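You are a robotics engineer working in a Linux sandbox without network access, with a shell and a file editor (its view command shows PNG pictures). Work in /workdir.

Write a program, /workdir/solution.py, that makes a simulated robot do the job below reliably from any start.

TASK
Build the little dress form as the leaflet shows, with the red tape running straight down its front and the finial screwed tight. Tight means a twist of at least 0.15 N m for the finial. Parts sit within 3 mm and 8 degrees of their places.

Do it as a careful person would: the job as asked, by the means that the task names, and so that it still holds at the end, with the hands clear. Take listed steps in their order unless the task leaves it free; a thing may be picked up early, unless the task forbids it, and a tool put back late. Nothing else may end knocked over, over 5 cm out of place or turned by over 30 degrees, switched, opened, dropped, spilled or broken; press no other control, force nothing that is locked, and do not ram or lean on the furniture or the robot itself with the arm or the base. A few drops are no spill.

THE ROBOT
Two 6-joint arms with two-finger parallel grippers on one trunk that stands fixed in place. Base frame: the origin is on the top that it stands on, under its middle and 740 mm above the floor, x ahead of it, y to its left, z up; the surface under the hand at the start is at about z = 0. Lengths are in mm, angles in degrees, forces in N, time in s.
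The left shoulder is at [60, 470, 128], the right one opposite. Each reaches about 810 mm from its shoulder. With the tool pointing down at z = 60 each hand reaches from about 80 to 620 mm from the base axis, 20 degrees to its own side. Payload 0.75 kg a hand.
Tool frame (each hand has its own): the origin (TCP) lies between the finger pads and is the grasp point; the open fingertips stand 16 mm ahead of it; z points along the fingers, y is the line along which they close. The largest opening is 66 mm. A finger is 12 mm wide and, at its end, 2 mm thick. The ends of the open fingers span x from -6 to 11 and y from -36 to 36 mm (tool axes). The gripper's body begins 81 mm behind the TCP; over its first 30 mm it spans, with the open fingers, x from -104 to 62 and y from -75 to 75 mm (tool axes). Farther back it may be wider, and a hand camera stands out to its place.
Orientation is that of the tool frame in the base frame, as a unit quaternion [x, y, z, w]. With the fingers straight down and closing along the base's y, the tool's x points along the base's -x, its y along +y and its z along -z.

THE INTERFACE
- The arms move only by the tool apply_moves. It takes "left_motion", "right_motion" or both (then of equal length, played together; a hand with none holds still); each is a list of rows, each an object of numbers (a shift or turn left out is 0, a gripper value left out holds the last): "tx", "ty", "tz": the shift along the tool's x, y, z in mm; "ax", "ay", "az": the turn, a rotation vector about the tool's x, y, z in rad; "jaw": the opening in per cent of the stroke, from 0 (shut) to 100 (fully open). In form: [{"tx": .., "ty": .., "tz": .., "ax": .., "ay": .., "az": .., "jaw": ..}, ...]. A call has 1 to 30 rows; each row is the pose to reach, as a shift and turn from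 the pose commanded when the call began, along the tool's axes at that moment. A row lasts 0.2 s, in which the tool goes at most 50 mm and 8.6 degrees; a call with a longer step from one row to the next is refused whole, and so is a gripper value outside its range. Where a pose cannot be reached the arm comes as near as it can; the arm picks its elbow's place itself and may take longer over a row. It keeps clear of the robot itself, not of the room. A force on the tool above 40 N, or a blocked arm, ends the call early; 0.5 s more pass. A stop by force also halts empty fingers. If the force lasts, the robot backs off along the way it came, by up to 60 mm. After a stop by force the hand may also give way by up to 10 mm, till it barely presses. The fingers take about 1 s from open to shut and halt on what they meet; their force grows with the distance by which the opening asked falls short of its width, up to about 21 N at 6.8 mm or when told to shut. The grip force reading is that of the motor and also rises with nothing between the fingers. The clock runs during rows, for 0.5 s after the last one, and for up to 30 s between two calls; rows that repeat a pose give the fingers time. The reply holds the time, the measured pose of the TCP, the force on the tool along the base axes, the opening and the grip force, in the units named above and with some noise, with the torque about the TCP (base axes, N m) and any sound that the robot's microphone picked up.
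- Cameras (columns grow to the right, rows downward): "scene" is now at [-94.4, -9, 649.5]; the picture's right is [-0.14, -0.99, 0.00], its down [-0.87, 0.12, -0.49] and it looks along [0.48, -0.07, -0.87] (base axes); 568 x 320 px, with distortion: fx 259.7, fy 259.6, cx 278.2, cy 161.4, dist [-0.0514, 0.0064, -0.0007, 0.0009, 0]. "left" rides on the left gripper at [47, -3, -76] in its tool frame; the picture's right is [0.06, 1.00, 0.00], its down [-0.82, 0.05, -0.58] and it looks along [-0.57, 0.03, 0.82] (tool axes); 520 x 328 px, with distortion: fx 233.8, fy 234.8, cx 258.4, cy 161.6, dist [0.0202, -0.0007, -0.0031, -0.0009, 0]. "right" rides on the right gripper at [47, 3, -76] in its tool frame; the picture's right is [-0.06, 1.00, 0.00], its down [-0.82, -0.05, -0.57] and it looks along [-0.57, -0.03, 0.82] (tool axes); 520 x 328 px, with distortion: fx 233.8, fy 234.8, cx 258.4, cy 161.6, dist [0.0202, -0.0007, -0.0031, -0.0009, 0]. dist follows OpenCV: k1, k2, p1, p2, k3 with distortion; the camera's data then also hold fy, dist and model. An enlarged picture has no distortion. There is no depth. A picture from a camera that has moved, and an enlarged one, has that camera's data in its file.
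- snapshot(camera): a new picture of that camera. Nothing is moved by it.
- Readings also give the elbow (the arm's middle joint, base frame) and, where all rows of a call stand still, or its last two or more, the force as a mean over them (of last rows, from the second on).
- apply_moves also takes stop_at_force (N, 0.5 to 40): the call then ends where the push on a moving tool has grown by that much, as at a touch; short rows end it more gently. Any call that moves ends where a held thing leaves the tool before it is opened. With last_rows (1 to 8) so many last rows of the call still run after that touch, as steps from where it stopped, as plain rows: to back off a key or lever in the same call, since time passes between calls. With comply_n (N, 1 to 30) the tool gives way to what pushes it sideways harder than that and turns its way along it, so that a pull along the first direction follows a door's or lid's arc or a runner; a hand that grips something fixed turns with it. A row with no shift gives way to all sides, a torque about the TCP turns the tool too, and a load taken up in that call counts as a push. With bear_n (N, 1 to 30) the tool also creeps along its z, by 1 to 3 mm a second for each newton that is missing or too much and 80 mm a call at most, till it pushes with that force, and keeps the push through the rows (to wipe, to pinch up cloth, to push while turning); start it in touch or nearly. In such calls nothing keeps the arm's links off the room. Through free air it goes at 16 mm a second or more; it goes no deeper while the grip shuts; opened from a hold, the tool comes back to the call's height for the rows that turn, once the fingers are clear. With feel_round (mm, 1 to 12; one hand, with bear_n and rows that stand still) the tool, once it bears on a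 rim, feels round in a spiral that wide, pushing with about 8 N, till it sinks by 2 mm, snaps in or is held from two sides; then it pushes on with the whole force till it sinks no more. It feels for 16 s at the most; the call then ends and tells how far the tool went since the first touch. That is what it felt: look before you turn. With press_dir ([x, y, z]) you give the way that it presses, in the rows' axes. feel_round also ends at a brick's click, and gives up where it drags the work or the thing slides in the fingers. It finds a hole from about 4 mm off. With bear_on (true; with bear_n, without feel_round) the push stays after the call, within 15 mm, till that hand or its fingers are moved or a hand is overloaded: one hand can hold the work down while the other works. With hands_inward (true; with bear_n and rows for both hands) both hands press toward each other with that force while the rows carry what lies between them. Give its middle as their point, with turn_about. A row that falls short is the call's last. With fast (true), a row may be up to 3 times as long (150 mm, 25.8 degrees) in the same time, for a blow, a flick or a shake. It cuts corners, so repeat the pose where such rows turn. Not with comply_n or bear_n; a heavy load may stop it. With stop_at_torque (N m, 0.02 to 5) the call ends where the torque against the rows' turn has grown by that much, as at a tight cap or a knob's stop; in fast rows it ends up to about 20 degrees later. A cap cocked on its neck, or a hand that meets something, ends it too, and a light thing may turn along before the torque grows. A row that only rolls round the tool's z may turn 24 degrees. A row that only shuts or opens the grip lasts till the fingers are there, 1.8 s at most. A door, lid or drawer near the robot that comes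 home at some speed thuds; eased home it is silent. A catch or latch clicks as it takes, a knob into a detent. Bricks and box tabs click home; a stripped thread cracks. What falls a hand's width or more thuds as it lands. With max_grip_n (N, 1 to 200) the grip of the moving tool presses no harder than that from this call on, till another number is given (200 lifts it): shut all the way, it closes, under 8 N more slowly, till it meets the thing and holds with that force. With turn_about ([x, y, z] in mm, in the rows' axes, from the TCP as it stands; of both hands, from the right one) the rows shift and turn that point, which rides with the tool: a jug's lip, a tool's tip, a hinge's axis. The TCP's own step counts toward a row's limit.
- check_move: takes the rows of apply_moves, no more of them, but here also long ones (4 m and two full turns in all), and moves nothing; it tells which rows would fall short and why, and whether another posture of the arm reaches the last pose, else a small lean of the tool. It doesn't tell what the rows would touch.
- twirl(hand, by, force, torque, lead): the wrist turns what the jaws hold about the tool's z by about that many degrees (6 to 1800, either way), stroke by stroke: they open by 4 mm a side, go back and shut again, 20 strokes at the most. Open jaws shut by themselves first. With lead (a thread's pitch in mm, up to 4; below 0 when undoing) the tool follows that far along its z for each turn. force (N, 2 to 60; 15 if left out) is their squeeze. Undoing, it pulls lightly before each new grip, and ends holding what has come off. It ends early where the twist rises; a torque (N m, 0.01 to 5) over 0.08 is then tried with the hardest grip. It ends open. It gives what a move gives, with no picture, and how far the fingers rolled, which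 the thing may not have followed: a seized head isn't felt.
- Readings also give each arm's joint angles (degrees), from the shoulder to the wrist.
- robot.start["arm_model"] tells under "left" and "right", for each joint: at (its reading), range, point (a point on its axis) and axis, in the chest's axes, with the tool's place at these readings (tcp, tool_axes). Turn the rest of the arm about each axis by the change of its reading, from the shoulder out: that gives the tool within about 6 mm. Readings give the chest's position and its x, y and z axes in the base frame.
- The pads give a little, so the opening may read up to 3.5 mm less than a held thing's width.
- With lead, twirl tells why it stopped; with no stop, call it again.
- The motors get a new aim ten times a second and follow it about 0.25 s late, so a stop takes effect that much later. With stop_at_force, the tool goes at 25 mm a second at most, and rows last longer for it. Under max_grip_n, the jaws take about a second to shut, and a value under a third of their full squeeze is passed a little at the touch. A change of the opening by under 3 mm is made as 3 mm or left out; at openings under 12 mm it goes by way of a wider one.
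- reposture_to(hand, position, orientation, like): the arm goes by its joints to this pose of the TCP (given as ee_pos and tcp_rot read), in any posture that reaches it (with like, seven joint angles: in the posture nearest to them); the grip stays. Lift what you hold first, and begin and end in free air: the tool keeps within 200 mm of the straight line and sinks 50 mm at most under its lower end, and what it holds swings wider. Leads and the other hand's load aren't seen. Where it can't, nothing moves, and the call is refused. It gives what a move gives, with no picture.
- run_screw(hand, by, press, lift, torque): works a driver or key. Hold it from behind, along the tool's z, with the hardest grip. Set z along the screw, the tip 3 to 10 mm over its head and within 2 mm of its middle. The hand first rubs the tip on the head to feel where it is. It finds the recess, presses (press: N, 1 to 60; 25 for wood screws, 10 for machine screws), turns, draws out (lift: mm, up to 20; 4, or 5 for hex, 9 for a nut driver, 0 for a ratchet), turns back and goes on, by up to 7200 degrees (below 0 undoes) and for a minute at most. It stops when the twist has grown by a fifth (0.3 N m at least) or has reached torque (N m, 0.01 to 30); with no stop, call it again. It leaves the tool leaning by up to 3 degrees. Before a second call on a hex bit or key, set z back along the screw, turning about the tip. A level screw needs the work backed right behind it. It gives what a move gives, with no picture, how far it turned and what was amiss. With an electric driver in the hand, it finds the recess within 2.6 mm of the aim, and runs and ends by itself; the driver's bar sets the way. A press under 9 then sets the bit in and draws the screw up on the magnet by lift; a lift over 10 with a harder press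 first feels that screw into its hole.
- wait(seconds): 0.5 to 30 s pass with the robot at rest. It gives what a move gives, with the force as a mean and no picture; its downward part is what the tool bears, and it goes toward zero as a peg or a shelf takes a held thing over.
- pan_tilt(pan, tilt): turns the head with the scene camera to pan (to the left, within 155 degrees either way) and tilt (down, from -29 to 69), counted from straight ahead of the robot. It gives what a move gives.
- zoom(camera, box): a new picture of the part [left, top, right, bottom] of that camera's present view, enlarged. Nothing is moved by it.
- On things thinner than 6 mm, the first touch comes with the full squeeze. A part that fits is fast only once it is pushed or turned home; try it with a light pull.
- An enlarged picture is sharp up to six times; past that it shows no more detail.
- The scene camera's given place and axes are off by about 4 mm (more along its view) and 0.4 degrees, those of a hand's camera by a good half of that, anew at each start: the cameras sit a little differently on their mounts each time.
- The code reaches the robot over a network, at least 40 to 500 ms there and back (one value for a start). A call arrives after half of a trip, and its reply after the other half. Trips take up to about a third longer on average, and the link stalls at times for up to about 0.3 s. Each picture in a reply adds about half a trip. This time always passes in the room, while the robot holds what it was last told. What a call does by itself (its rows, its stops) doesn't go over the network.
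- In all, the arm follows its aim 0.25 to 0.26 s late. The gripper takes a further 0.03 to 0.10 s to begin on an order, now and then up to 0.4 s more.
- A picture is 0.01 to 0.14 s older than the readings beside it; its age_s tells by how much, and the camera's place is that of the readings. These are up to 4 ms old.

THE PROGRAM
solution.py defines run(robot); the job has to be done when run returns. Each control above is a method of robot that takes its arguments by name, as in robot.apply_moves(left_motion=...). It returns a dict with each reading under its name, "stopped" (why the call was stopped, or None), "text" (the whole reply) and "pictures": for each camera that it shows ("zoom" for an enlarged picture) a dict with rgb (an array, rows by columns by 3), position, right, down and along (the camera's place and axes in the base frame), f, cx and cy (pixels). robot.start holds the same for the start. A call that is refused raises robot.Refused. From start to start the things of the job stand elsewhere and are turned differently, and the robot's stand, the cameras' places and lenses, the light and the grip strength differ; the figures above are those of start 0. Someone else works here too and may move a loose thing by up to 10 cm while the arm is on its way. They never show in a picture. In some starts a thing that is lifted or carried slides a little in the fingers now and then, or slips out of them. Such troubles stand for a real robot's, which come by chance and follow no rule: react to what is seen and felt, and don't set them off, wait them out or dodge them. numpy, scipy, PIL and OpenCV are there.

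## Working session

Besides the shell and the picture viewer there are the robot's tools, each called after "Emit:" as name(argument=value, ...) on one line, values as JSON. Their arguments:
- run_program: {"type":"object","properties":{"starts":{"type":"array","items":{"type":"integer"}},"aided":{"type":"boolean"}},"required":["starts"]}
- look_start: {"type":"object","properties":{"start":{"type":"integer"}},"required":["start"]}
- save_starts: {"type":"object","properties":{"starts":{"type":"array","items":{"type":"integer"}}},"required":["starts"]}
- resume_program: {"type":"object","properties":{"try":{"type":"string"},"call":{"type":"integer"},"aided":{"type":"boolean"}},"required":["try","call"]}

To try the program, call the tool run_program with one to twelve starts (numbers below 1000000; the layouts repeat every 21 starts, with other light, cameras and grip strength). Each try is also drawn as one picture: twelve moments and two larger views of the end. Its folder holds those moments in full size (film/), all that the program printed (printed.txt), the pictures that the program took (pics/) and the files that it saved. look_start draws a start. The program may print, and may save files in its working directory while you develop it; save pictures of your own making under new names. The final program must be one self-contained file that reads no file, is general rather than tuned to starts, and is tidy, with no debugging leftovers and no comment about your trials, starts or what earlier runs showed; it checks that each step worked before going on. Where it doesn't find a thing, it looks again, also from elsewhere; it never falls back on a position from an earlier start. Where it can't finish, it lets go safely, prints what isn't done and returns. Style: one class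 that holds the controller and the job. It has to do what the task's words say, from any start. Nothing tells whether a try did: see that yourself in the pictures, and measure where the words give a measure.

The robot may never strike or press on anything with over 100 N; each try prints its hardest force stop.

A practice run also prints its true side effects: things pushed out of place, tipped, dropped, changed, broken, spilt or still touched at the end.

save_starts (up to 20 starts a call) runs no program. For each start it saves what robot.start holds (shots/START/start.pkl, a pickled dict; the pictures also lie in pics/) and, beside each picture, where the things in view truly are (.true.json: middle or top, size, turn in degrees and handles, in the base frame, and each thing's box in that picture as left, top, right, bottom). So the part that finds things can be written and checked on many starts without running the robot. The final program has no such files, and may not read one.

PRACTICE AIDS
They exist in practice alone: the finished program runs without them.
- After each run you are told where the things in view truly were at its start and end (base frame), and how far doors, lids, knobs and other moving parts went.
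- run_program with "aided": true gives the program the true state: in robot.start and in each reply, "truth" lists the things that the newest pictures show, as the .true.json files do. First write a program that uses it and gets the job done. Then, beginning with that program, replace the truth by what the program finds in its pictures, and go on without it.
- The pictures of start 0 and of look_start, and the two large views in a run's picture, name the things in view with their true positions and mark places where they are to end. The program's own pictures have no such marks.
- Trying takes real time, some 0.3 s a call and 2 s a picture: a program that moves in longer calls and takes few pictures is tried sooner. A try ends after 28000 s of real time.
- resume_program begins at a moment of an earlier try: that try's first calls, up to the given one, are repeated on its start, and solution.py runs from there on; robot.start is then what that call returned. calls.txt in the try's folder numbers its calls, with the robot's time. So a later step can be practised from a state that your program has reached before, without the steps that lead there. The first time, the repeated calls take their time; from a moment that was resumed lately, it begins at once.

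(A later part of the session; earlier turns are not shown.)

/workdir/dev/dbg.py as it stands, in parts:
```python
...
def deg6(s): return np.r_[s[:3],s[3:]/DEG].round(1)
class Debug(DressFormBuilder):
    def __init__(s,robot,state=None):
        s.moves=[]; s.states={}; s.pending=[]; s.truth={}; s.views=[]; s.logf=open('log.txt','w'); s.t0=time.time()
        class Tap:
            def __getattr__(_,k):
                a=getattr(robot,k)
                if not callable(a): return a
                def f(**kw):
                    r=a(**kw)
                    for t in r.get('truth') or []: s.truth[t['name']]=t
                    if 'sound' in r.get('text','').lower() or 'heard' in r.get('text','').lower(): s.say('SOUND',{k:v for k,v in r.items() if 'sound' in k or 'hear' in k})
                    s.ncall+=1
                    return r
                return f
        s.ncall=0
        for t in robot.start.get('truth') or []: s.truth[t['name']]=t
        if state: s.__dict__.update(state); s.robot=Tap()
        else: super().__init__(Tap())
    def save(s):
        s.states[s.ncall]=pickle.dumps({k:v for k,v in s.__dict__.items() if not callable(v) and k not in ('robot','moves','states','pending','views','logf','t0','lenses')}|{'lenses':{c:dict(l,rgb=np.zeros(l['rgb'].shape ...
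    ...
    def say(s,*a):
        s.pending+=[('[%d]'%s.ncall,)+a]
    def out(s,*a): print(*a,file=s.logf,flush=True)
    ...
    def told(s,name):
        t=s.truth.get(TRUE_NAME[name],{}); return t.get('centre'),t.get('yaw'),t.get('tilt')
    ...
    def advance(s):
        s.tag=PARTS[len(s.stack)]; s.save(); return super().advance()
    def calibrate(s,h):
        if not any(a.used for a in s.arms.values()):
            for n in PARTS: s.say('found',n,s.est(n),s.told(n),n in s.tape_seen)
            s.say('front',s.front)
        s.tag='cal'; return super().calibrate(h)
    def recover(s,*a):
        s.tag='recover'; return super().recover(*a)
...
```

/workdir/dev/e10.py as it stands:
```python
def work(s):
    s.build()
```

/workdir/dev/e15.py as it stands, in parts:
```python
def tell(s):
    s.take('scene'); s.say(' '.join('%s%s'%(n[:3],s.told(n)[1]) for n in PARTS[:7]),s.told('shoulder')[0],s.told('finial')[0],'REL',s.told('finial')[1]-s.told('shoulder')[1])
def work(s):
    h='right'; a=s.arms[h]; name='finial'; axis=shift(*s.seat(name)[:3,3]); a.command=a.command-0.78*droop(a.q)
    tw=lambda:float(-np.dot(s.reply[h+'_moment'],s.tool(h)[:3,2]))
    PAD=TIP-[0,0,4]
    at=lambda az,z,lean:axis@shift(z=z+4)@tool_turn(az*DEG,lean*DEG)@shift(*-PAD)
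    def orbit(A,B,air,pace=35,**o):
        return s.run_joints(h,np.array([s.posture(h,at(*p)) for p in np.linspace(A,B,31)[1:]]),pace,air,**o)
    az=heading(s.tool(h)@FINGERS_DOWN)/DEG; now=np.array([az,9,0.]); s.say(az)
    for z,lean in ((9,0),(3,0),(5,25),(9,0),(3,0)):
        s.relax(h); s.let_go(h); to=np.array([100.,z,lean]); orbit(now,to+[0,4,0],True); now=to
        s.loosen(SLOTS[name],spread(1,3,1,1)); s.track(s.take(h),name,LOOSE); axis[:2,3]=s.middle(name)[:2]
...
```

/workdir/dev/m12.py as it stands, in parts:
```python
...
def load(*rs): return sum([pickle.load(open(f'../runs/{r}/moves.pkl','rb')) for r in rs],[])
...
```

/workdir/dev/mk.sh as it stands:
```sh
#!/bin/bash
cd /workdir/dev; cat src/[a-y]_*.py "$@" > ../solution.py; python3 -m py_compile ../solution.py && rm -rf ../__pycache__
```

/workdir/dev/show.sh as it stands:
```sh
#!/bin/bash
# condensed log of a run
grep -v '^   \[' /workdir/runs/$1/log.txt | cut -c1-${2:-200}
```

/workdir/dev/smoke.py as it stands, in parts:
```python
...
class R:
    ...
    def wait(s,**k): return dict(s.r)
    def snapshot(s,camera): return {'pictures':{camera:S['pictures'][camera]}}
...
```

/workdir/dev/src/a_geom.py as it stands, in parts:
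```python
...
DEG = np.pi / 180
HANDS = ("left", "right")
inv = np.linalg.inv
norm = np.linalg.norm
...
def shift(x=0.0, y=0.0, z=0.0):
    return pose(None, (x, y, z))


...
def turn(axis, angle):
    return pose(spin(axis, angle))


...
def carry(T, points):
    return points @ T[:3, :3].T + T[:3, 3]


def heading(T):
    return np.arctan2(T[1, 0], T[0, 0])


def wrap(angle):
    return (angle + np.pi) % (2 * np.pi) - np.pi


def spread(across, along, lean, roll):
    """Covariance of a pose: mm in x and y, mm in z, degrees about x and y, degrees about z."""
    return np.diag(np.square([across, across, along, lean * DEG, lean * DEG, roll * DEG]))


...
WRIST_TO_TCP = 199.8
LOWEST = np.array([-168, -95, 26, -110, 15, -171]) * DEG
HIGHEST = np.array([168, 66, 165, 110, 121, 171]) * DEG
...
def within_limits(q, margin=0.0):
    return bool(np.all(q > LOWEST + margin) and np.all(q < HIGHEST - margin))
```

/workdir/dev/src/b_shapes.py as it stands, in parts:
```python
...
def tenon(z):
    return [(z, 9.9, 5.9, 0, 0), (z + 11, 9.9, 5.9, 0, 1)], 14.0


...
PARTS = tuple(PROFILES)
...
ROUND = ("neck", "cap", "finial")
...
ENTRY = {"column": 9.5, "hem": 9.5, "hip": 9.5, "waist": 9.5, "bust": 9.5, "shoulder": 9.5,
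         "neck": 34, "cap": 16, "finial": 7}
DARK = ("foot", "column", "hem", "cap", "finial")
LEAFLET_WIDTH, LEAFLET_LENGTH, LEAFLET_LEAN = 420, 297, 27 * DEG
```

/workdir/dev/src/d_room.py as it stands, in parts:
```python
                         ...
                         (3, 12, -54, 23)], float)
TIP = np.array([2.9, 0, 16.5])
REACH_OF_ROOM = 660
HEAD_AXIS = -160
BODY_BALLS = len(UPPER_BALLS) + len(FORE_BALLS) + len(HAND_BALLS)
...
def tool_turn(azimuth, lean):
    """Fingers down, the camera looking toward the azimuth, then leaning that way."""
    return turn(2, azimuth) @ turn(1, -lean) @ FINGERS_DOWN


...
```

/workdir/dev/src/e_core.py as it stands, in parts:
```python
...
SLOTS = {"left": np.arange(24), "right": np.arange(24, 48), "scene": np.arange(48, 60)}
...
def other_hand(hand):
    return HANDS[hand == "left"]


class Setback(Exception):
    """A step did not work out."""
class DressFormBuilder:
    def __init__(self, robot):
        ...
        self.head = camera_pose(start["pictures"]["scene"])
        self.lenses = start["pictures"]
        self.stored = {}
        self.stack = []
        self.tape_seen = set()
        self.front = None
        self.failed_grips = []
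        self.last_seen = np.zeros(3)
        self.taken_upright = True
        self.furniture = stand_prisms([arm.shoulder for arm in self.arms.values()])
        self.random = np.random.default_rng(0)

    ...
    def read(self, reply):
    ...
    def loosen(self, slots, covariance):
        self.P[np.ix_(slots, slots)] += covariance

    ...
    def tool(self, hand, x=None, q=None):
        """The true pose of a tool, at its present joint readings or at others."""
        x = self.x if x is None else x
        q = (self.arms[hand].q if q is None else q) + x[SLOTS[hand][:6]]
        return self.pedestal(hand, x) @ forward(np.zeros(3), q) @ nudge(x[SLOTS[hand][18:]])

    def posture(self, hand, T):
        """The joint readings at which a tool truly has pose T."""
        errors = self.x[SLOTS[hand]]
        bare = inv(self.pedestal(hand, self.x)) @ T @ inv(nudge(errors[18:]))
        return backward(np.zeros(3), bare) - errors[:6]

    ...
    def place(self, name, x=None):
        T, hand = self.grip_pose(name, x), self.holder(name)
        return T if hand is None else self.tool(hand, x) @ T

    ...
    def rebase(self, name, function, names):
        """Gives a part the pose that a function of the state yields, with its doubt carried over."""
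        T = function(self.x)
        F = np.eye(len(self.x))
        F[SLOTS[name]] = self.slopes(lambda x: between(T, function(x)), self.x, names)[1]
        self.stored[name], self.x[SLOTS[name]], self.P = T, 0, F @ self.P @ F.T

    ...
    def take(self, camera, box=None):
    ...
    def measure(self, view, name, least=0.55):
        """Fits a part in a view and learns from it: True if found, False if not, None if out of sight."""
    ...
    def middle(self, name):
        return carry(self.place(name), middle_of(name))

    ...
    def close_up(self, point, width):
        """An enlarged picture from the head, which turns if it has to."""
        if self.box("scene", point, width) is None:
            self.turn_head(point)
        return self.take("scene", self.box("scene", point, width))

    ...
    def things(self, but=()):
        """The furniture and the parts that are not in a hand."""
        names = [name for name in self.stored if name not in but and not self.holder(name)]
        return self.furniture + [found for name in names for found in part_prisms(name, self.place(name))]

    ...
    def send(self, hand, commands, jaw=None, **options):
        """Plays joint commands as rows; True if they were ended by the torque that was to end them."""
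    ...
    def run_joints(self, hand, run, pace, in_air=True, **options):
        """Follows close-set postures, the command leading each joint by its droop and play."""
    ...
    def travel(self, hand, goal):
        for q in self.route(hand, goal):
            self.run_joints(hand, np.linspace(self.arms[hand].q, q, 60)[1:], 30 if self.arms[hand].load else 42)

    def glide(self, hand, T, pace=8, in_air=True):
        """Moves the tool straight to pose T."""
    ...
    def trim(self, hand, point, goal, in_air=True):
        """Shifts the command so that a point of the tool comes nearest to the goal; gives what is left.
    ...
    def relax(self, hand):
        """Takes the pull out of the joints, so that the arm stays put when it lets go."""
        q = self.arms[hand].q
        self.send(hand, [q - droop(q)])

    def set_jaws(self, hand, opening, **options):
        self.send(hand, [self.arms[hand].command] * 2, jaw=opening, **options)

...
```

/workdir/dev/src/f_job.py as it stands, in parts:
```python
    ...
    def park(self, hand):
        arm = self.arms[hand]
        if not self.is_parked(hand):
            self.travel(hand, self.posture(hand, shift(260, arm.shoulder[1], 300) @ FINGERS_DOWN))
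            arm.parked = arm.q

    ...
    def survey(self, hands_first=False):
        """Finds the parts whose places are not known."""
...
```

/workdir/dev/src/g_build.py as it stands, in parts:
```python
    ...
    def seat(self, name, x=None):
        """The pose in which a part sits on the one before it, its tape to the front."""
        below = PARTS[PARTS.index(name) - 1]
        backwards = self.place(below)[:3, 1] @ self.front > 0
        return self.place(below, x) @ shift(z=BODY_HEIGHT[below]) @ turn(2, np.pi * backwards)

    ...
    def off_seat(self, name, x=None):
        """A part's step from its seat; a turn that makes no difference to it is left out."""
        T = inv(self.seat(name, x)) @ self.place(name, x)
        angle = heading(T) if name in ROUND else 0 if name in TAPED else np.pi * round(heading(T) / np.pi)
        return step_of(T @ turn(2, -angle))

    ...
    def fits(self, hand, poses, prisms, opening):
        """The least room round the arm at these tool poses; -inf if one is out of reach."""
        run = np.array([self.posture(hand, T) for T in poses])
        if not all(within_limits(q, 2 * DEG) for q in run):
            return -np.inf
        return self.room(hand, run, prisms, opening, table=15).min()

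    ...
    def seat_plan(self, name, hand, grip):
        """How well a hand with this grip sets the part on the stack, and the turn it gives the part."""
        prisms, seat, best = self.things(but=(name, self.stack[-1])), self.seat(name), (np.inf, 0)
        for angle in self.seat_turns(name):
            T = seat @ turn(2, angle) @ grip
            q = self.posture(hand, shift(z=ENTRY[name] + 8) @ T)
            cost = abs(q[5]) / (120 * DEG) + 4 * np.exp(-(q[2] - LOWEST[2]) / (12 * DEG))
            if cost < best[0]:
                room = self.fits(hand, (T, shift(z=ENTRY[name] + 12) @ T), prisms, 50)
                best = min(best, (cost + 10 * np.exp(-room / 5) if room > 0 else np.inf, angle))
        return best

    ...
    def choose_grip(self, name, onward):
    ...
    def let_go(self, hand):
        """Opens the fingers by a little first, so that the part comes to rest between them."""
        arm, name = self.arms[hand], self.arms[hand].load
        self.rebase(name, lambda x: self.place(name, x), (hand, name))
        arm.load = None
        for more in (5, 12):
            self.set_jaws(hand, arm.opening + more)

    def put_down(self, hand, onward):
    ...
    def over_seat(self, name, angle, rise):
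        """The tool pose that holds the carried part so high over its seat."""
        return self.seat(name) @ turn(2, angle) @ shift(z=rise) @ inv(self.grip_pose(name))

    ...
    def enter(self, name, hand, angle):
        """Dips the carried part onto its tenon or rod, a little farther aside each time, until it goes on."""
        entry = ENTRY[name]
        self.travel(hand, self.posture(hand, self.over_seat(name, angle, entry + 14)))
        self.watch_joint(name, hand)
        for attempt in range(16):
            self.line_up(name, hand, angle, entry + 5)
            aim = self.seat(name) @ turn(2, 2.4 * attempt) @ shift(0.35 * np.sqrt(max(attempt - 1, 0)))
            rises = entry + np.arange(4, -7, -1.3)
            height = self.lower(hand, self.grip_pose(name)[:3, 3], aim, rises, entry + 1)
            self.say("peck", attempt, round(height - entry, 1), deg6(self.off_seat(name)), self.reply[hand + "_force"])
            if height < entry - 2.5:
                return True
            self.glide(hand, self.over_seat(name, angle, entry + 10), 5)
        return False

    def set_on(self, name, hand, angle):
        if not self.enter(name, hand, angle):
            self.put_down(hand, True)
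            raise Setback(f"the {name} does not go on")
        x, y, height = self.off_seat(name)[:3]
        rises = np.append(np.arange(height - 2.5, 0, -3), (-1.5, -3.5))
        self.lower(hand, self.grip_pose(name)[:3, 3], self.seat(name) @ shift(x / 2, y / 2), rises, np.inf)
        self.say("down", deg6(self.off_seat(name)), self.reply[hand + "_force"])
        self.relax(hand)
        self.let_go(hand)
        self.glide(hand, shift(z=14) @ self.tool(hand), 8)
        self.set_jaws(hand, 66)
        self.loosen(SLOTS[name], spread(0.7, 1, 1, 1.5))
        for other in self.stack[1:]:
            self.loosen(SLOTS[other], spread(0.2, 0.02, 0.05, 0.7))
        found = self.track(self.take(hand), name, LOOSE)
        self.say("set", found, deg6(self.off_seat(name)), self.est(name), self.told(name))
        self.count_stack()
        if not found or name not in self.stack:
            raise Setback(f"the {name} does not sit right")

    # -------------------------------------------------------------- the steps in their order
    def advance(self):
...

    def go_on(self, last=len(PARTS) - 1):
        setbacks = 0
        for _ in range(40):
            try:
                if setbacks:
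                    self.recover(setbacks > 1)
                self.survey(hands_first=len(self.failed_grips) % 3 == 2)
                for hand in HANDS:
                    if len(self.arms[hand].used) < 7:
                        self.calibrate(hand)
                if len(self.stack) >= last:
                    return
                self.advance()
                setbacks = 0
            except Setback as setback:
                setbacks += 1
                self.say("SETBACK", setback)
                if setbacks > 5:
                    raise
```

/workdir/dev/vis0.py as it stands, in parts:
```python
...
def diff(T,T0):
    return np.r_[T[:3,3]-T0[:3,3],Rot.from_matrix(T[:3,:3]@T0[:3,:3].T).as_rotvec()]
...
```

View /workdir/pics/t.png

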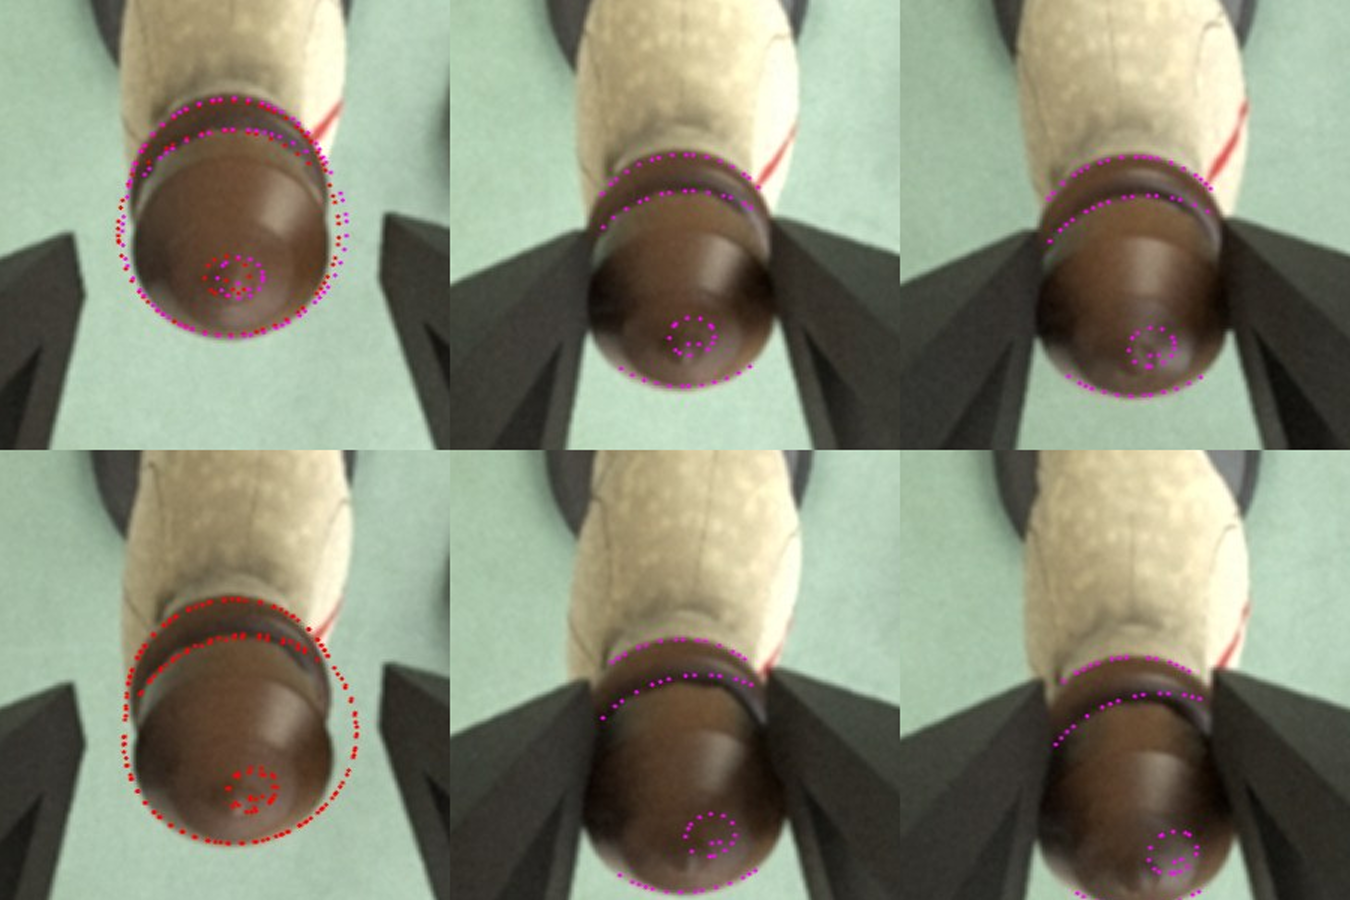

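```bash
cd /workdir/dev; python3 - <<'E'
p='src/g_build.py'; s=open(p).read()
# split: steps go to i_steps.py
k=s.index("    # -------------------------------------------------------------- the steps in their order")
steps=s[k:]; s=s[:k].rstrip()+"\n"
s=s.replace('''        arm, name = self.arms[hand], self.arms[hand].load
        self.rebase(name, lambda x: self.place(name, x), (hand, name))
        arm.load = None
''','''        arm, name = self.arms[hand], self.arms[hand].load
        self.relax(hand)
        if name:
            self.rebase(name, lambda x: self.place(name, x), (hand, name))
            arm.load = None
''')
s=s.replace('''                room = self.fits(hand, (T, shift(z=ENTRY[name] + 12) @ T), prisms, 50)
''','''                poses = [T, shift(z=ENTRY[name] + 12) @ T]
                if name == "finial":
                    poses.append(seat @ turn(2, angle - FIRST_STROKE) @ shift(z=ENTRY[name] + 3) @ grip)
                room = self.fits(hand, poses, prisms, 50)
''')
s=s.replace('''        self.relax(hand)
        self.let_go(hand)
''','''        if name == "finial":
            self.sweep(hand, self.over_seat(name, angle, self.off_seat(name)[2] - 2.5), -FIRST_STROKE)
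            self.expect_twist(-SLACK)
        self.let_go(hand)
''')
s=s.replace("if height < entry - 2.5:","if height < entry - (1.3 if name == \"finial\" else 2.5):")
open(p,'w').write(s)
open('src/h_screw.py','w').write('''
    # -------------------------------------------------------------- screwing the finial
    def round_rod(self, angle):
        axis = shift(*self.seat("finial")[:3, 3])
        return axis @ turn(2, angle) @ inv(axis)

    def at_finial(self, azimuth, lean, rise=0.0):
        """The tool pose with the fingers on either side of the finial, well clear of the cap."""
        return shift(*self.seat("finial")[:3, 3] + (0, 0, 13.5 + rise)) @ tool_turn(azimuth, lean) @ shift(*-PAD)

    def azimuth(self, hand):
        return heading(self.tool(hand) @ turn(2, np.pi / 2)) - np.pi / 2

    def stroke_plan(self):
        """The hand and lean that can turn the finial farthest in one stroke, and where that begins."""
        prisms, azimuths, plans = self.things(but=ROUND), np.arange(144) * -5 * DEG, []
        for hand in HANDS:
            for lean in np.arange(-30, 31, 10) * DEG:
                run = np.array([self.posture(hand, self.at_finial(azimuth, lean, 4)) for azimuth in azimuths])
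                good = [within_limits(q, 8 * DEG) for q in run] & (self.room(hand, run, prisms, 50) > 10)
                for first in range(72):
                    count = np.argmin(np.append(good[first:first + 35], False))
                    if count > 12 and abs(np.diff(run[first:first + count], axis=0)).max() < 1:
                        span, stretch = (count - 1) * 5 * DEG, run[first:first + count, 2].mean() - LOWEST[2]
                        merit = span - abs(lean) - 2 * np.exp(-stretch / (12 * DEG)) - 0.01 * abs(run[first, 5])
                        plans.append(Record(merit=merit, hand=hand, lean=lean, first=azimuths[first], span=span))
        if not plans:
            raise Setback("no hand can turn the finial")
        return max(plans, key=lambda plan: plan.merit)

    def sweep(self, hand, T, angle, in_air=False, **options):
        """Carries the tool from pose T round the rod; True if the torque ended that."""
        run = [self.posture(hand, self.round_rod(part) @ T) for part in np.linspace(0, angle, 41)[1:]]
        return self.run_joints(hand, np.array(run), 42 if abs(angle) > 1 else 15, in_air, **options)

    def straddle(self, plan):
        """Brings the open fingers down on either side of the finial."""
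        hand, azimuth = plan.hand, plan.first - plan.span / 2
        self.park(other_hand(hand))
        self.set_jaws(hand, 66)
        self.travel(hand, self.posture(hand, self.at_finial(azimuth, plan.lean, 22)))
        for rise in (8, 2):
            view = self.take(hand)
            seen = [self.measure(view, name) for name in PARTS[:5:-1]]
            view = self.close_up(self.middle("cap"), 110)
            if not any(seen) or not any([self.measure(view, name) for name in PARTS[:5:-1]]):
                raise Setback("the form is not where it was")
            self.glide(hand, self.at_finial(azimuth, plan.lean, rise), 5)

    def pinch(self, plan, azimuth):
        """Takes a new grip on the finial; gives the pose to turn from, which bears on it lightly."""
        hand, now = plan.hand, self.azimuth(plan.hand)
        self.sweep(hand, self.at_finial(now, plan.lean, 3), wrap(azimuth - now), in_air=True)
        goal = carry(self.at_finial(azimuth, plan.lean), PAD)
        for _ in range(4):
            miss = self.trim(hand, PAD, goal)
            if norm(miss) < 1.3:
                break
        self.set_jaws(hand, 0)
        self.say("pinch", miss.round(1), self.arms[hand].opening, self.reply[hand + "_grasp_force"])
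        if abs(self.arms[hand].opening - FINIAL_GRIP) > 0.8:
            raise Setback("the fingers do not sit on the finial")
        return self.at_finial(azimuth, plan.lean, -1.5)

    def twist_felt(self, hand):
        """The torque with which the hand turns the finial, without the wrist's own friction."""
        moments = [self.read(self.robot.wait(seconds=0.5))[hand + "_moment"] for _ in range(4)]
        return -np.mean(moments, axis=0) @ self.tool(hand)[:3, 2] - WRIST_FRICTION

    def wrench(self, hand):
        """Turns on by small steps, but not so far that slipping fingers could squeeze the finial out."""
        arm, felt = self.arms[hand], [0.0]
        while len(felt) < 12 and max(felt) < AMPLE and felt[-1] > max(felt) - 0.07 and arm.opening > FINIAL_GRIP - 0.8:
            step = self.posture(hand, self.round_rod(-3 * DEG) @ self.tool(hand)) - arm.q
            self.send(hand, [arm.command + step / 2, arm.command + step])
            felt.append(self.twist_felt(hand))
        self.say("wrench", np.array(felt), arm.opening)
        return felt

    def tighten(self):
        """Screws the finial down stroke by stroke, tightens it and turns the wound-up form straight again."""
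        plan = self.stroke_plan()
        hand, snug, peaks = plan.hand, False, []
        self.straddle(plan)
        for _ in range(int(9 * 2 * np.pi / plan.span) + 8):
            if snug:
                self.sweep(hand, self.pinch(plan, plan.first - plan.span / 2 + 15 * DEG), -6 * DEG)
                felt = self.wrench(hand)
                snug = max(felt) > 0.08
                peaks += [max(felt)] * int(snug)
                if max(felt) > ENOUGH or len(peaks) > (2 if max(peaks, default=0) > TIGHT + 0.01 else 5):
                    break
            else:
                snug = self.sweep(hand, self.pinch(plan, plan.first), -plan.span, stop_at_torque=0.07)
                self.say("stroke", snug, (carry(self.tool(hand), PAD) - self.seat("finial")[:3, 3]).round(1))
                sunk = min(PITCH * abs(wrap(self.azimuth(hand) - plan.first)) / 2 / np.pi, self.off_seat("finial")[2])
                self.stored["finial"] = shift(z=-sunk) @ self.stored["finial"]
                self.loosen(SLOTS["finial"], spread(0.1, 0.3, 0.1, 0))
            self.let_go(hand)
        else:
            raise Setback("the finial does not get tight")
        self.torque = max(peaks)
        self.unwind(plan, 6.3 * SLACK + max(felt[-1], 0) / STACK_STIFFNESS)

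    def unwind(self, plan, angle):
        """Turns the form by its tight finial, through the slack of the tenons only, and lets go."""
        hand = plan.hand
        self.expect_twist(0)
        self.sweep(hand, self.at_finial(self.azimuth(hand), plan.lean, -1.5), angle)
        self.let_go(hand)
        self.glide(hand, shift(z=20) @ self.tool(hand), 8)

    def twist_of(self, name):
        """How far a part is turned from the line of the foot's tenon."""
        return wrap(2 * (heading(self.place(name)) - heading(self.place("foot")))) / 2

    def expect_twist(self, each):
        """Believes every tenon's joint to be turned by about so much."""
        for k, name in enumerate(PARTS[1:7], 1):
            more = turn(2, k * each - self.twist_of(name))
            self.rebase(name, lambda x: self.place(name, x) @ more, (name,))
            self.loosen(SLOTS[name], spread(0.5, 0.1, 0.1, 3))
        for name in ROUND[:2]:
            self.loosen(SLOTS[name], spread(0.5, 0.1, 0.1, 0))
''')
steps=steps[:steps.index("    def go_on(")]+'''    def go_on(self, last=99):
        setbacks = 0
        for _ in range(40):
            try:
                if setbacks:
                    self.recover(setbacks > 1)
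                self.survey(hands_first=len(self.failed_grips) % 3 == 2)
                for hand in HANDS:
                    if len(self.arms[hand].used) < 7:
                        self.calibrate(hand)
                if len(self.stack) >= last:
                    return
                if len(self.stack) < len(PARTS):
                    self.advance()
                elif not self.torque:
                    self.tighten()
                else:
                    self.recover(True)
                    self.say("END", self.torque, [round(self.twist_of(n) / DEG, 1) for n in PARTS[1:7]], [self.told(n)[1] for n in PARTS[:7]])
                    for n in self.stack[1:]: self.say(n, deg6(self.off_seat(n)))
                    return
                setbacks = 0
            except Setback as setback:
                setbacks += 1
                self.say("SETBACK", setback)
                if setbacks > 5:
                    raise
'''
open('src/i_steps.py','w').write("\n"+steps)
p='src/e_core.py'; s=open(p).read()
s=s.replace("        self.taken_upright = True\n","        self.taken_upright = True\n        self.torque = 0.0\n")
open(p,'w').write(s)
p='src/b_shapes.py'; s=open(p).read()
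s=s.replace('''DARK = (''','''# The thread's pitch, the jaws' opening on the finial, and the turn that starts it on the thread.
PITCH, FINIAL_GRIP, FIRST_STROKE = 1.0, 25.3, 75 * DEG
# Torques on the finial in N m: what the task asks, what leaves a margin, and where turning ends.
TIGHT, ENOUGH, AMPLE = 0.15, 0.18, 0.21
# How far a tenon turns in its mortise either way, and the torque per radian of the form beyond that.
SLACK, STACK_STIFFNESS = 2.55 * DEG, 1.25
DARK = (''')
s=s.replace('"finial": 7}','"finial": 8}')
open(p,'w').write(s)
p='src/d_room.py'; s=open(p).read()
s=s.replace("TIP = np.array([2.9, 0, 16.5])\n","TIP = np.array([2.9, 0, 16.5])\nPAD = TIP - (0, 0, 4)\n")
open(p,'w').write(s)
p='src/a_geom.py'; s=open(p).read()
s=s.replace("LOWEST = ","WRIST_FRICTION = 0.025\nLOWEST = ")
open(p,'w').write(s)
p='dbg.py'; s=open(p).read()
s=s.replace("        if state: s.__dict__.update(state)","        s.torque=0\n        if state: s.__dict__.update(state)")
s=s.replace("    def recover(s","""    def tell(s):
        if s.truth: s.robot.snapshot(camera='scene'); s.say('    ',' '.join('%s%s'%(n[:3],s.told(n)[1]) for n in PARTS[:7]),s.told('shoulder')[0],s.told('finial'))
    def let_go(s,h):
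        if s.tag=='screw' or s.arms[h].load=='finial': s.tell()
        return super().let_go(h)
    def wrench(s,h):
        s.save(); r=super().wrench(h); s.tell(); s.take(h); return r
    def stroke_plan(s):
        p=super().stroke_plan(); s.say('plan',p.hand,p.lean/DEG,p.first/DEG,p.span/DEG); return p
    def tighten(s):
        s.tag='screw'; s.save(); return super().tighten()
    def recover(s""")
open(p,'w').write(s)
E
cat > e16.py <<'E'
def work(s):
    s.go_on()
E
python3 state.py 035_start0 426; ./mk.sh dbg.py st.py e16.py
python3 - <<'E'
import sys; sys.path.insert(0,'/workdir/dev')
from lib import *
for r,c in (('035_start0',426),('035_start3',477)):
    s=Debug.__new__(Debug); s.__dict__.update(pickle.loads(pickle.load(open(f'/workdir/runs/{r}/states.pkl','rb'))[c])); s.pending=[]; s.ncall=0
    t=time.time(); p=s.stroke_plan(); print(s.pending,time.time()-t)
    for a in np.linspace(p.first,p.first-p.span,5):
        s.arms[p.hand].q=q=s.posture(p.hand,s.at_finial(a,p.lean)); print(q/DEG,wrap(s.azimuth(p.hand)-a))
    print(s.posture(p.hand,s.at_finial(p.first-p.span/2,p.lean,22))/DEG)
    o=s.choose_grip('finial',True); print(o.hand,o.cost,o.kind,s.seat_plan('finial',o.hand,o.grip))
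E
```

```text
[('[0]', 'plan', 'left', np.float64(29.999999999999996), np.float64(-355.0), np.float64(155.0))] 0.4431040287017822
[-87.09  29.82  38.26  32.26 111.75 -79.49] 0.0
[-84.3   11.88  66.36  22.9   84.21 -49.03] 0.0
[-75.54   5.24  75.27   1.68  71.47  -2.84] 0.0
[-66.29  10.46  68.2  -20.91  81.64  44.82] 0.0
[-62.67  26.78  43.2  -31.32 107.68  77.46] 0.0
[-75.56   6.28  69.61   1.64  76.09  -2.7 ]
left 3.031929618144796 (0, 20) (np.float64(0.6444974538343757), np.float64(3.6651914291880923))
[('[0]', 'plan', 'right', np.float64(10.0), np.float64(-205.0), np.float64(170.0))] 0.4458034038543701
[ 69.75  18.62  51.31  10.39 109.01 -83.46] 4.440892098500626e-16
[ 71.25  13.29  59.27   6.48 100.   -41.41] 0.0
[74.41 11.64 61.63 -0.92 97.04  2.48] 0.0
[ 77.29  14.33  57.77  -7.82 101.63  46.03] 0.0
[ 78.22  20.31  48.7  -10.68 111.51  87.57] 0.0
[ 74.41  13.56  54.41  -0.93 102.34   2.4 ]
left 4.383367439864457 (0, 30) (np.float64(1.084154828141081), np.float64(3.9269908169872414))
```

```bash
cd /workdir/dev; python3 - <<'E'
import glob,json
for st in range(21):
    t={x['name']:x for f in glob.glob(f'/workdir/shots/{st}/pics/*.true.json') for x in json.load(open(f)).get('things',[])}
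    print(st,t.get('iron foot',{}).get('centre'),t.get('iron foot',{}).get('yaw'),end=' | ')
E
./mk.sh dbg.py e10.py
```

```text
0 [180.0, 0.0, 17.0] -90.0 | 1 None None | 2 None None | 3 [180.0, -50.0, 17.0] -90.0 | 4 None None | 5 [180.0, -50.0, 17.0] -90.0 | 6 [180.0, 50.0, 17.0] -90.0 | 7 [180.0, -50.0, 17.0] -90.0 | 8 [180.0, -50.0, 17.0] -90.0 | 9 [180.0, 50.0, 17.0] -90.0 | 10 [180.0, 50.0, 17.0] -90.0 | 11 [180.0, 100.0, 17.0] -90.0 | 12 None None | 13 None None | 14 None None | 15 [180.0, 50.0, 17.0] -90.0 | 16 [130.0, 100.0, 17.0] -90.0 | 17 [180.0, -50.0, 17.0] -90.0 | 18 [180.0, -50.0, 17.0] -90.0 | 19 None None | 20 None None | 
```

Emit:
run_program(starts=[0,3,1,2], aided=true)

```text
start 0: the program ran to its end; ended at 1308 s after 882 calls; force stops 0; side effects: none; picture: runs/042_start0/film.png
truly, at the start (base frame, mm): turned column middle [98.0, 118.0, 32.0], turned 6.0 degrees; hem plate middle [25.0, -260.0, 14.0], turned 99.0 degrees; hip section middle [240.0, 124.0, 30.0], turned 7.0 degrees; waist section middle [247.0, -175.0, 26.0], turned 16.0 degrees; bust section middle [216.0, 306.0, 25.0], turned -85.0 degrees; shoulder section middle [116.0, -304.0, 33.0], turned -76.0 degrees; neck piece middle [21.0, -84.0, 9.0], turned -30.0 degrees; neck cap middle [41.0, 171.0, 5.0], turned 60.0 degrees; finial middle [103.0, 314.0, 15.0], turned 65.0 degrees; iron foot middle [180.0, 0.0, 17.0], turned -90.0 degrees; leaflet middle [483.0, 284.0, 133.0], turned -93.0 degrees
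truly, at the end (base frame, mm): turned column middle [180.0, 0.0, 54.0], turned 92.0 degrees; hem plate middle [180.0, 0.0, 88.0], turned 92.0 degrees; hip section middle [182.0, 0.0, 120.0], turned -90.0 degrees; waist section middle [181.0, 0.0, 164.0], turned -92.0 degrees; bust section middle [178.0, 0.0, 202.0], turned -94.0 degrees; shoulder section middle [180.0, 0.0, 249.0], turned -92.0 degrees; neck piece middle [180.0, -1.0, 256.0], turned -31.0 degrees; neck cap middle [180.0, 1.0, 269.0], turned -94.0 degrees; finial middle [180.0, 0.0, 288.0], turned -157.0 degrees; leaflet middle [483.0, 284.0, 133.0], turned -93.0 degrees

start 3: the program ran to its end; ended at 1256 s after 861 calls; force stops 0; side effects: none; picture: runs/042_start3/film.png
truly, at the start (base frame, mm): turned column middle [247.0, 211.0, 32.0], turned -164.0 degrees; hem plate middle [3.0, -173.0, 14.0], turned 78.0 degrees; hip section middle [345.0, -90.0, 30.0], turned 148.0 degrees; waist section middle [138.0, -238.0, 26.0], turned 137.0 degrees; bust section middle [124.0, 134.0, 25.0], turned -21.0 degrees; shoulder section middle [351.0, -385.0, 33.0], turned 94.0 degrees; neck piece middle [73.0, -327.0, 9.0], turned -179.0 degrees; neck cap middle [341.0, 68.0, 5.0], turned 111.0 degrees; finial middle [61.0, 289.0, 15.0], turned -166.0 degrees; leaflet middle [498.0, 201.0, 133.0], turned -85.0 degrees; iron foot middle [180.0, -50.0, 17.0], turned -90.0 degrees
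truly, at the end (base frame, mm): turned column middle [180.0, -50.0, 54.0], turned -88.0 degrees; hem plate middle [180.0, -50.0, 88.0], turned 95.0 degrees; hip section middle [182.0, -50.0, 120.0], turned -87.0 degrees; waist section middle [181.0, -50.0, 164.0], turned -90.0 degrees; bust section middle [178.0, -50.0, 202.0], turned -89.0 degrees; shoulder section middle [180.0, -50.0, 249.0], turned -89.0 degrees; neck piece middle [181.0, -50.0, 256.0], turned 72.0 degrees; neck cap middle [180.0, -50.0, 269.0], turned 79.0 degrees; finial middle [181.0, -50.0, 288.0], turned 93.0 degrees; leaflet middle [498.0, 201.0, 133.0], turned -85.0 degrees

start 1: the program ran to its end; ended at 611 s after 455 calls; force stops 0; side effects: df finial is still touched; picture: runs/042_start1/film.png
truly, at the start (base frame, mm): turned column middle [182.0, 210.0, 32.0], turned -21.0 degrees; hem plate middle [35.0, -219.0, 14.0], turned 106.0 degrees; hip section middle [225.0, 82.0, 30.0], turned -119.0 degrees; waist section middle [237.0, -184.0, 26.0], turned 31.0 degrees; bust section middle [325.0, 22.0, 25.0], turned -62.0 degrees; shoulder section middle [348.0, -120.0, 33.0], turned -96.0 degrees; neck piece middle [94.0, 116.0, 9.0], turned -83.0 degrees; neck cap middle [-13.0, 198.0, 5.0], turned 22.0 degrees; finial middle [149.0, 371.0, 15.0], turned 159.0 degrees; leaflet middle [498.0, 239.0, 133.0], turned -93.0 degrees
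truly, at the end (base frame, mm): turned column middle [180.0, -50.0, 54.0], turned -90.0 degrees; hem plate middle [180.0, -50.0, 87.0], turned 90.0 degrees; hip section middle [182.0, -50.0, 119.0], turned -90.0 degrees; waist section middle [181.0, -50.0, 163.0], turned -90.0 degrees; bust section middle [178.0, -50.0, 202.0], turned -91.0 degrees; shoulder section middle [180.0, -51.0, 249.0], turned -92.0 degrees; neck piece middle [180.0, -51.0, 256.0], turned -100.0 degrees; neck cap middle [180.0, -51.0, 269.0], turned -40.0 degrees; finial middle [181.0, -51.0, 294.0], turned -38.0 degrees; iron foot middle [180.0, -50.0, 17.0], turned -90.0 degrees
           ~~~~~~~~~~~~^^
Refused: row 4 steps farther than a row can; nothing moved

start 2: the program ran to its end; ended at 1225 s after 1049 calls; force stops 0; side effects: none; picture: runs/042_start2/film.png
truly, at the start (base frame, mm): turned column middle [131.0, 84.0, 32.0], turned -172.0 degrees; hem plate middle [193.0, -191.0, 14.0], turned 122.0 degrees; hip section middle [168.0, 299.0, 30.0], turned 58.0 degrees; waist section middle [362.0, -61.0, 26.0], turned 127.0 degrees; bust section middle [10.0, 237.0, 25.0], turned 158.0 degrees; shoulder section middle [16.0, -328.0, 33.0], turned 36.0 degrees; neck piece middle [349.0, -156.0, 9.0], turned 115.0 degrees; neck cap middle [213.0, 61.0, 5.0], turned 27.0 degrees; finial middle [283.0, 254.0, 15.0], turned 39.0 degrees; leaflet middle [473.0, 241.0, 133.0], turned -91.0 degrees
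truly, at the end (base frame, mm): turned column middle [180.0, -50.0, 54.0], turned -90.0 degrees; hem plate middle [180.0, -51.0, 88.0], turned 90.0 degrees; hip section middle [182.0, -51.0, 120.0], turned -89.0 degrees; waist section middle [181.0, -51.0, 164.0], turned -90.0 degrees; bust section middle [178.0, -51.0, 202.0], turned -90.0 degrees; shoulder section middle [180.0, -51.0, 249.0], turned -90.0 degrees; neck piece middle [180.0, -51.0, 256.0], turned -93.0 degrees; neck cap middle [177.0, -46.0, 281.0], turned 87.0 degrees; iron foot middle [180.0, -50.0, 17.0], turned -90.0 degrees
    ~~~~~~~~~~~^^^^^^^^^^^^^^^^^^^^^^^^^^^^^^^^^^^^^^^^^^^^^
  File "solution.py", line 1328, in survey
    raise Setback("not found: " + ", ".join(self.missing()))
<run_path>.Setback: not found: cap
```

```bash
cd /workdir/dev; for r in 042_start0 042_start3; do ./show.sh $r 170 | awk '/grip finial/{f=1} f' | awk '!/pinch|stroke|foo/ || (++n<10) || n%9==0 || n>40'; done
```

```text
[456] grip finial left 3.0 66 20
[468] at [ 0.7  0.1 -0.1 -0.1 -1.1  0.1]
[471] held [ 0.1  0.3  0.8 -0.2 -1.8  0.2] 25.4
[475] TRACK neck scene False [-0.  0.  0.  0.  0.  0.] v141
[486] peck 0 -1.6 [ 0.3  0.1  6.4  0.1 -0.2 -0. ] [3.3, -10.2, 8.0]
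[488] down [ 0.2 -0.6  6.3  0.6 -0.4 -0. ] [2.2, -8.3, 9.7]
[490]      foo-90.0 col90.0 hem89.0 hip-91.0 wai-91.0 bus-91.0 sho-91.0 [181.0, 0.0, 249.0] ([181.0, 0.0, 294.0], 144.0, 0)
[496] set True [-0.7  0.6  6.4  0.2  1.3 -0. ] [185.2  -0.7 295.5  78.4   1.4] ([182.0, 0.0, 294.0], 143.0, 0)
[496] plan left 29.999999999999996 -355.0 155.0
[511] pinch [-0.4 -0.5 -0.5] 25.7 21.0
[512] stroke False [ 0.7  0.5 11.8]
[513]      foo-90.0 col88.0 hem85.0 hip-95.0 wai-96.0 bus-99.0 sho-101.0 [182.0, 1.0, 249.0] ([183.0, 1.0, 294.0], -11.0, 1)
[519] pinch [ 0.2 -0.7  0.5] 25.4 21.4
[520] stroke False [ 0.4 -0.2 13.5]
[521]      foo-90.0 col87.0 hem85.0 hip-97.0 wai-99.0 bus-102.0 sho-105.0 [183.0, 2.0, 249.0] ([184.0, 1.0, 293.0], -165.0, 1)
[528] pinch [-0.1  0.6  0.8] 25.4 21.3
[529] stroke False [-0.6  0.1 12.6]
[556] stroke False [ 0.7  0.8 13.9]
[584] stroke False [ 0.7 -0.4 13.4]
[612] stroke False [ 0.3  0.4 16.4]
[630] pinch [0.2 0.3 0.6] 25.4 21.1
[631] STOP stopped in row 20 (left hand): the torque grew by the amount asked; the commanded pose is now the measured one
[631] stroke True [-0.  -2.2 16. ]
[632]      foo-90.0 col87.0 hem84.0 hip-99.0 wai-102.0 bus-106.0 sho-109.0 [182.0, 0.0, 249.0] ([183.0, 0.0, 288.0], -163.0, 1)
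[639] pinch [ 0.  -0.2  0.7] 25.4 20.7
[670] wrench [0.   0.13 0.14 0.15 0.14 0.11 0.01] 25.4
[671]      foo-90.0 col87.0 hem84.0 hip-99.0 wai-102.0 bus-105.0 sho-108.0 [181.0, 3.0, 249.0] ([182.0, 3.0, 289.0], -164.0, 1)
[673]      foo-90.0 col87.0 hem84.0 hip-99.0 wai-102.0 bus-105.0 sho-108.0 [181.0, 3.0, 249.0] ([182.0, 3.0, 289.0], -164.0, 1)
[681] pinch [-0.2  0.4 -0.5] 25.4 20.7
[712] wrench [0.   0.08 0.11 0.1  0.14 0.15 0.06] 25.7
[713]      foo-90.0 col87.0 hem83.0 hip-100.0 wai-103.0 bus-107.0 sho-110.0 [182.0, 1.0, 249.0] ([183.0, 1.0, 289.0], -169.0, 1)
[715]      foo-90.0 col87.0 hem83.0 hip-100.0 wai-103.0 bus-107.0 sho-110.0 [182.0, 1.0, 249.0] ([183.0, 1.0, 289.0], -169.0, 1)
[723] pinch [-0.  -0.   0.3] 25.4 21.3
[759] wrench [0.   0.06 0.08 0.1  0.14 0.15 0.1  0.04] 25.7
[760]      foo-90.0 col87.0 hem83.0 hip-100.0 wai-103.0 bus-107.0 sho-110.0 [181.0, 2.0, 249.0] ([182.0, 2.0, 289.0], -170.0, 1)
[762]      foo-90.0 col87.0 hem83.0 hip-100.0 wai-103.0 bus-107.0 sho-110.0 [181.0, 2.0, 249.0] ([182.0, 2.0, 289.0], -170.0, 1)
[768] pinch [ 0.6 -0.2 -0.6] 25.4 20.7
[809] wrench [0.   0.07 0.09 0.13 0.13 0.14 0.16 0.12 0.02] 25.4
[810]      foo-90.0 col87.0 hem84.0 hip-98.0 wai-101.0 bus-104.0 sho-107.0 [181.0, 4.0, 251.0] ([182.0, 5.0, 290.0], -170.0, 1)
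[812]      foo-90.0 col87.0 hem84.0 hip-98.0 wai-101.0 bus-104.0 sho-107.0 [181.0, 4.0, 251.0] ([182.0, 5.0, 290.0], -170.0, 1)
[819] pinch [-0.1  0.2  0.1] 25.4 20.7
[860] wrench [0.   0.04 0.07 0.07 0.1  0.11 0.18 0.13 0.1 ] 25.7
[861]      foo-90.0 col86.0 hem83.0 hip-101.0 wai-105.0 bus-109.0 sho-112.0 [182.0, 4.0, 250.0] ([183.0, 5.0, 289.0], -177.0, 1)
[864]      foo-90.0 col92.0 hem92.0 hip-90.0 wai-92.0 bus-94.0 sho-92.0 [181.0, 1.0, 249.0] ([182.0, 1.0, 288.0], -157.0, 1)
[874] TRACK column scene True [-0.   5.  -1.1 -1.9  0.3 -0.1] v155
[882] END 0.17560635638079983 [np.float64(-0.1), np.float64(2.1), np.float64(-0.4), np.float64(0.0), np.float64(-2.0), np.float64(-1.6)] [-90.0, 92.0, 92.0, -90.0, -92.0,
[882] column [-0.  -4.8 -1.1  1.8 -0.3 -0.1]
[882] hem [ 0.4  7.5  0.9 -1.8  0.3  2.2]
[882] hip [-0.1 -0.8 -0.1 -0.2  0.1 -2.4]
[882] waist [-0.6  1.2  0.   0.  -0.   0.4]
[882] bust [ 0.6 -0.1 -0.1 -0.   0.  -2. ]
[882] shoulder [ 0.   0.1 -0.1 -0.   0.3  0.4]
[882] neck [ 0.5 -2.1 -0.4  0.1  0.   0. ]
[882] cap [-1.8 -1.3 -0.1 -0.2 -0.1  0. ]
[882] finial [ 0.1  0.2 -0.5 -0.9  0.6  0. ]
[882] time 1726.3236763477325
[488] grip finial left 4.5 66 30
[501] at [-0.2 -0.1 -0.1 -0.2 -0.6  0.1]
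[504] held [-0.3 -0.5 -0.4 -1.   0.8 -0. ] 25.5
[507] TRACK finial left True [-1.4 -1.3 -4.2 -4.2  5.2  0. ] v144
[519] peck 0 -1.5 [ 1.   0.5  6.5 -0.2 -1.   0. ] [1.0, -10.1, 8.6]
[521] down [ 1.4  0.5  6.4 -0.9 -1.6  0. ] [1.4, -9.8, 11.5]
[523]      foo-90.0 col-93.0 hem85.0 hip-95.0 wai-96.0 bus-99.0 sho-101.0 [179.0, -51.0, 249.0] ([180.0, -51.0, 294.0], 26.0, 0)
[529] set True [ 0.  -0.3  5.1  0.4 -0.   0. ] [ 177.8  -51.9  294.6 -167.     1. ] ([180.0, -50.0, 294.0], 26.0, 0)
[529] plan right 10.0 -205.0 170.0
[545] pinch [-0.3  0.2 -0.3] 25.5 21.5
[546] stroke False [-0.8  0.3 12.1]
[547]      foo-90.0 col-93.0 hem85.0 hip-98.0 wai-100.0 bus-103.0 sho-105.0 [178.0, -50.0, 249.0] ([179.0, -50.0, 294.0], -143.0, 1)
[553] pinch [ 0.  -0.2 -0.4] 25.5 22.4
[554] stroke False [-1.1  0.4 12.6]
[555]      foo-90.0 col-93.0 hem85.0 hip-98.0 wai-100.0 bus-103.0 sho-106.0 [179.0, -50.0, 249.0] ([180.0, -50.0, 293.0], 48.0, 0)
[561] pinch [-0.1  0.7 -0.9] 25.2 22.7
[562] stroke False [-0.7  0.3 12.1]
[587] stroke False [-1.8  0.5 12. ]
[611] stroke False [-0.8  0.2 12.3]
[638] stroke False [-1.4 -0.2 15. ]
[653] pinch [-0.5 -0.3  0.3] 25.5 21.7
[654] STOP stopped in row 6 (right hand): the torque grew by the amount asked; the commanded pose is now the measured one
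[654] stroke True [-1.3 -0.4 13.7]
[655]      foo-90.0 col-93.0 hem83.0 hip-101.0 wai-104.0 bus-108.0 sho-112.0 [179.0, -51.0, 249.0] ([179.0, -52.0, 289.0], 76.0, 1)
[661] pinch [-0.1 -0.9  0.5] 25.5 21.9
[712] wrench [0.   0.07 0.06 0.09 0.07 0.12 0.17 0.17 0.18 0.12 0.06] 25.5
[713]      foo-90.0 col-93.0 hem84.0 hip-99.0 wai-102.0 bus-105.0 sho-108.0 [178.0, -52.0, 253.0] ([178.0, -53.0, 293.0], 78.0, 2)
[715]      foo-90.0 col-93.0 hem84.0 hip-99.0 wai-102.0 bus-105.0 sho-108.0 [178.0, -52.0, 253.0] ([178.0, -53.0, 293.0], 78.0, 2)
[721] pinch [0.5 0.3 0.5] 25.7 22.0
[772] wrench [0.   0.09 0.11 0.07 0.07 0.09 0.11 0.14 0.17 0.17 0.09] 25.2
[773]      foo-90.0 col-93.0 hem83.0 hip-100.0 wai-103.0 bus-106.0 sho-109.0 [177.0, -52.0, 253.0] ([177.0, -53.0, 292.0], 75.0, 1)
[775]      foo-90.0 col-93.0 hem83.0 hip-100.0 wai-103.0 bus-106.0 sho-109.0 [177.0, -52.0, 253.0] ([177.0, -53.0, 292.0], 75.0, 1)
[783] pinch [-0.2 -0.1  1.1] 25.5 21.5
[839] wrench [0.   0.06 0.09 0.07 0.06 0.07 0.11 0.13 0.16 0.18 0.17 0.08] 25.2
[840]      foo-90.0 col-93.0 hem83.0 hip-100.0 wai-103.0 bus-106.0 sho-109.0 [179.0, -52.0, 253.0] ([179.0, -53.0, 292.0], 73.0, 2)
[843]      foo-90.0 col-87.0 hem96.0 hip-87.0 wai-89.0 bus-88.0 sho-89.0 [181.0, -49.0, 249.0] ([182.0, -49.0, 288.0], 94.0, 0)
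[861] END 0.17950200697510227 [np.float64(-0.0), np.float64(3.8), np.float64(2.2), np.float64(-0.0), np.float64(-0.7), np.float64(1.2)] [-90.0, -88.0, 95.0, -87.0, -90.0,
[861] column [-0.2 -0.4  0.  -0.2 -0.2 -0. ]
[861] hem [ 0.2  0.3  0.  -0.1 -0.1  3.8]
[861] hip [ 0.4 -1.  -0.  -0.1  0.3 -1.5]
[861] waist [-0.4  1.1  0.1  0.1  0.  -2.2]
[861] bust [ 0.2 -0.5  0.   0.   0.  -0.7]
[861] shoulder [ 0.2 -0.  -0.1  0.2  0.5  1.9]
[861] neck [-0.7 -1.2 -0.2 -0.1  0.1  0. ]
[861] cap [ 0.4  0.8 -0.1 -0.1  0.   0. ]
[861] finial [-0.3  0.4  0.  -0.1  0.1  0. ]
[861] time 1592.3162126541138
```

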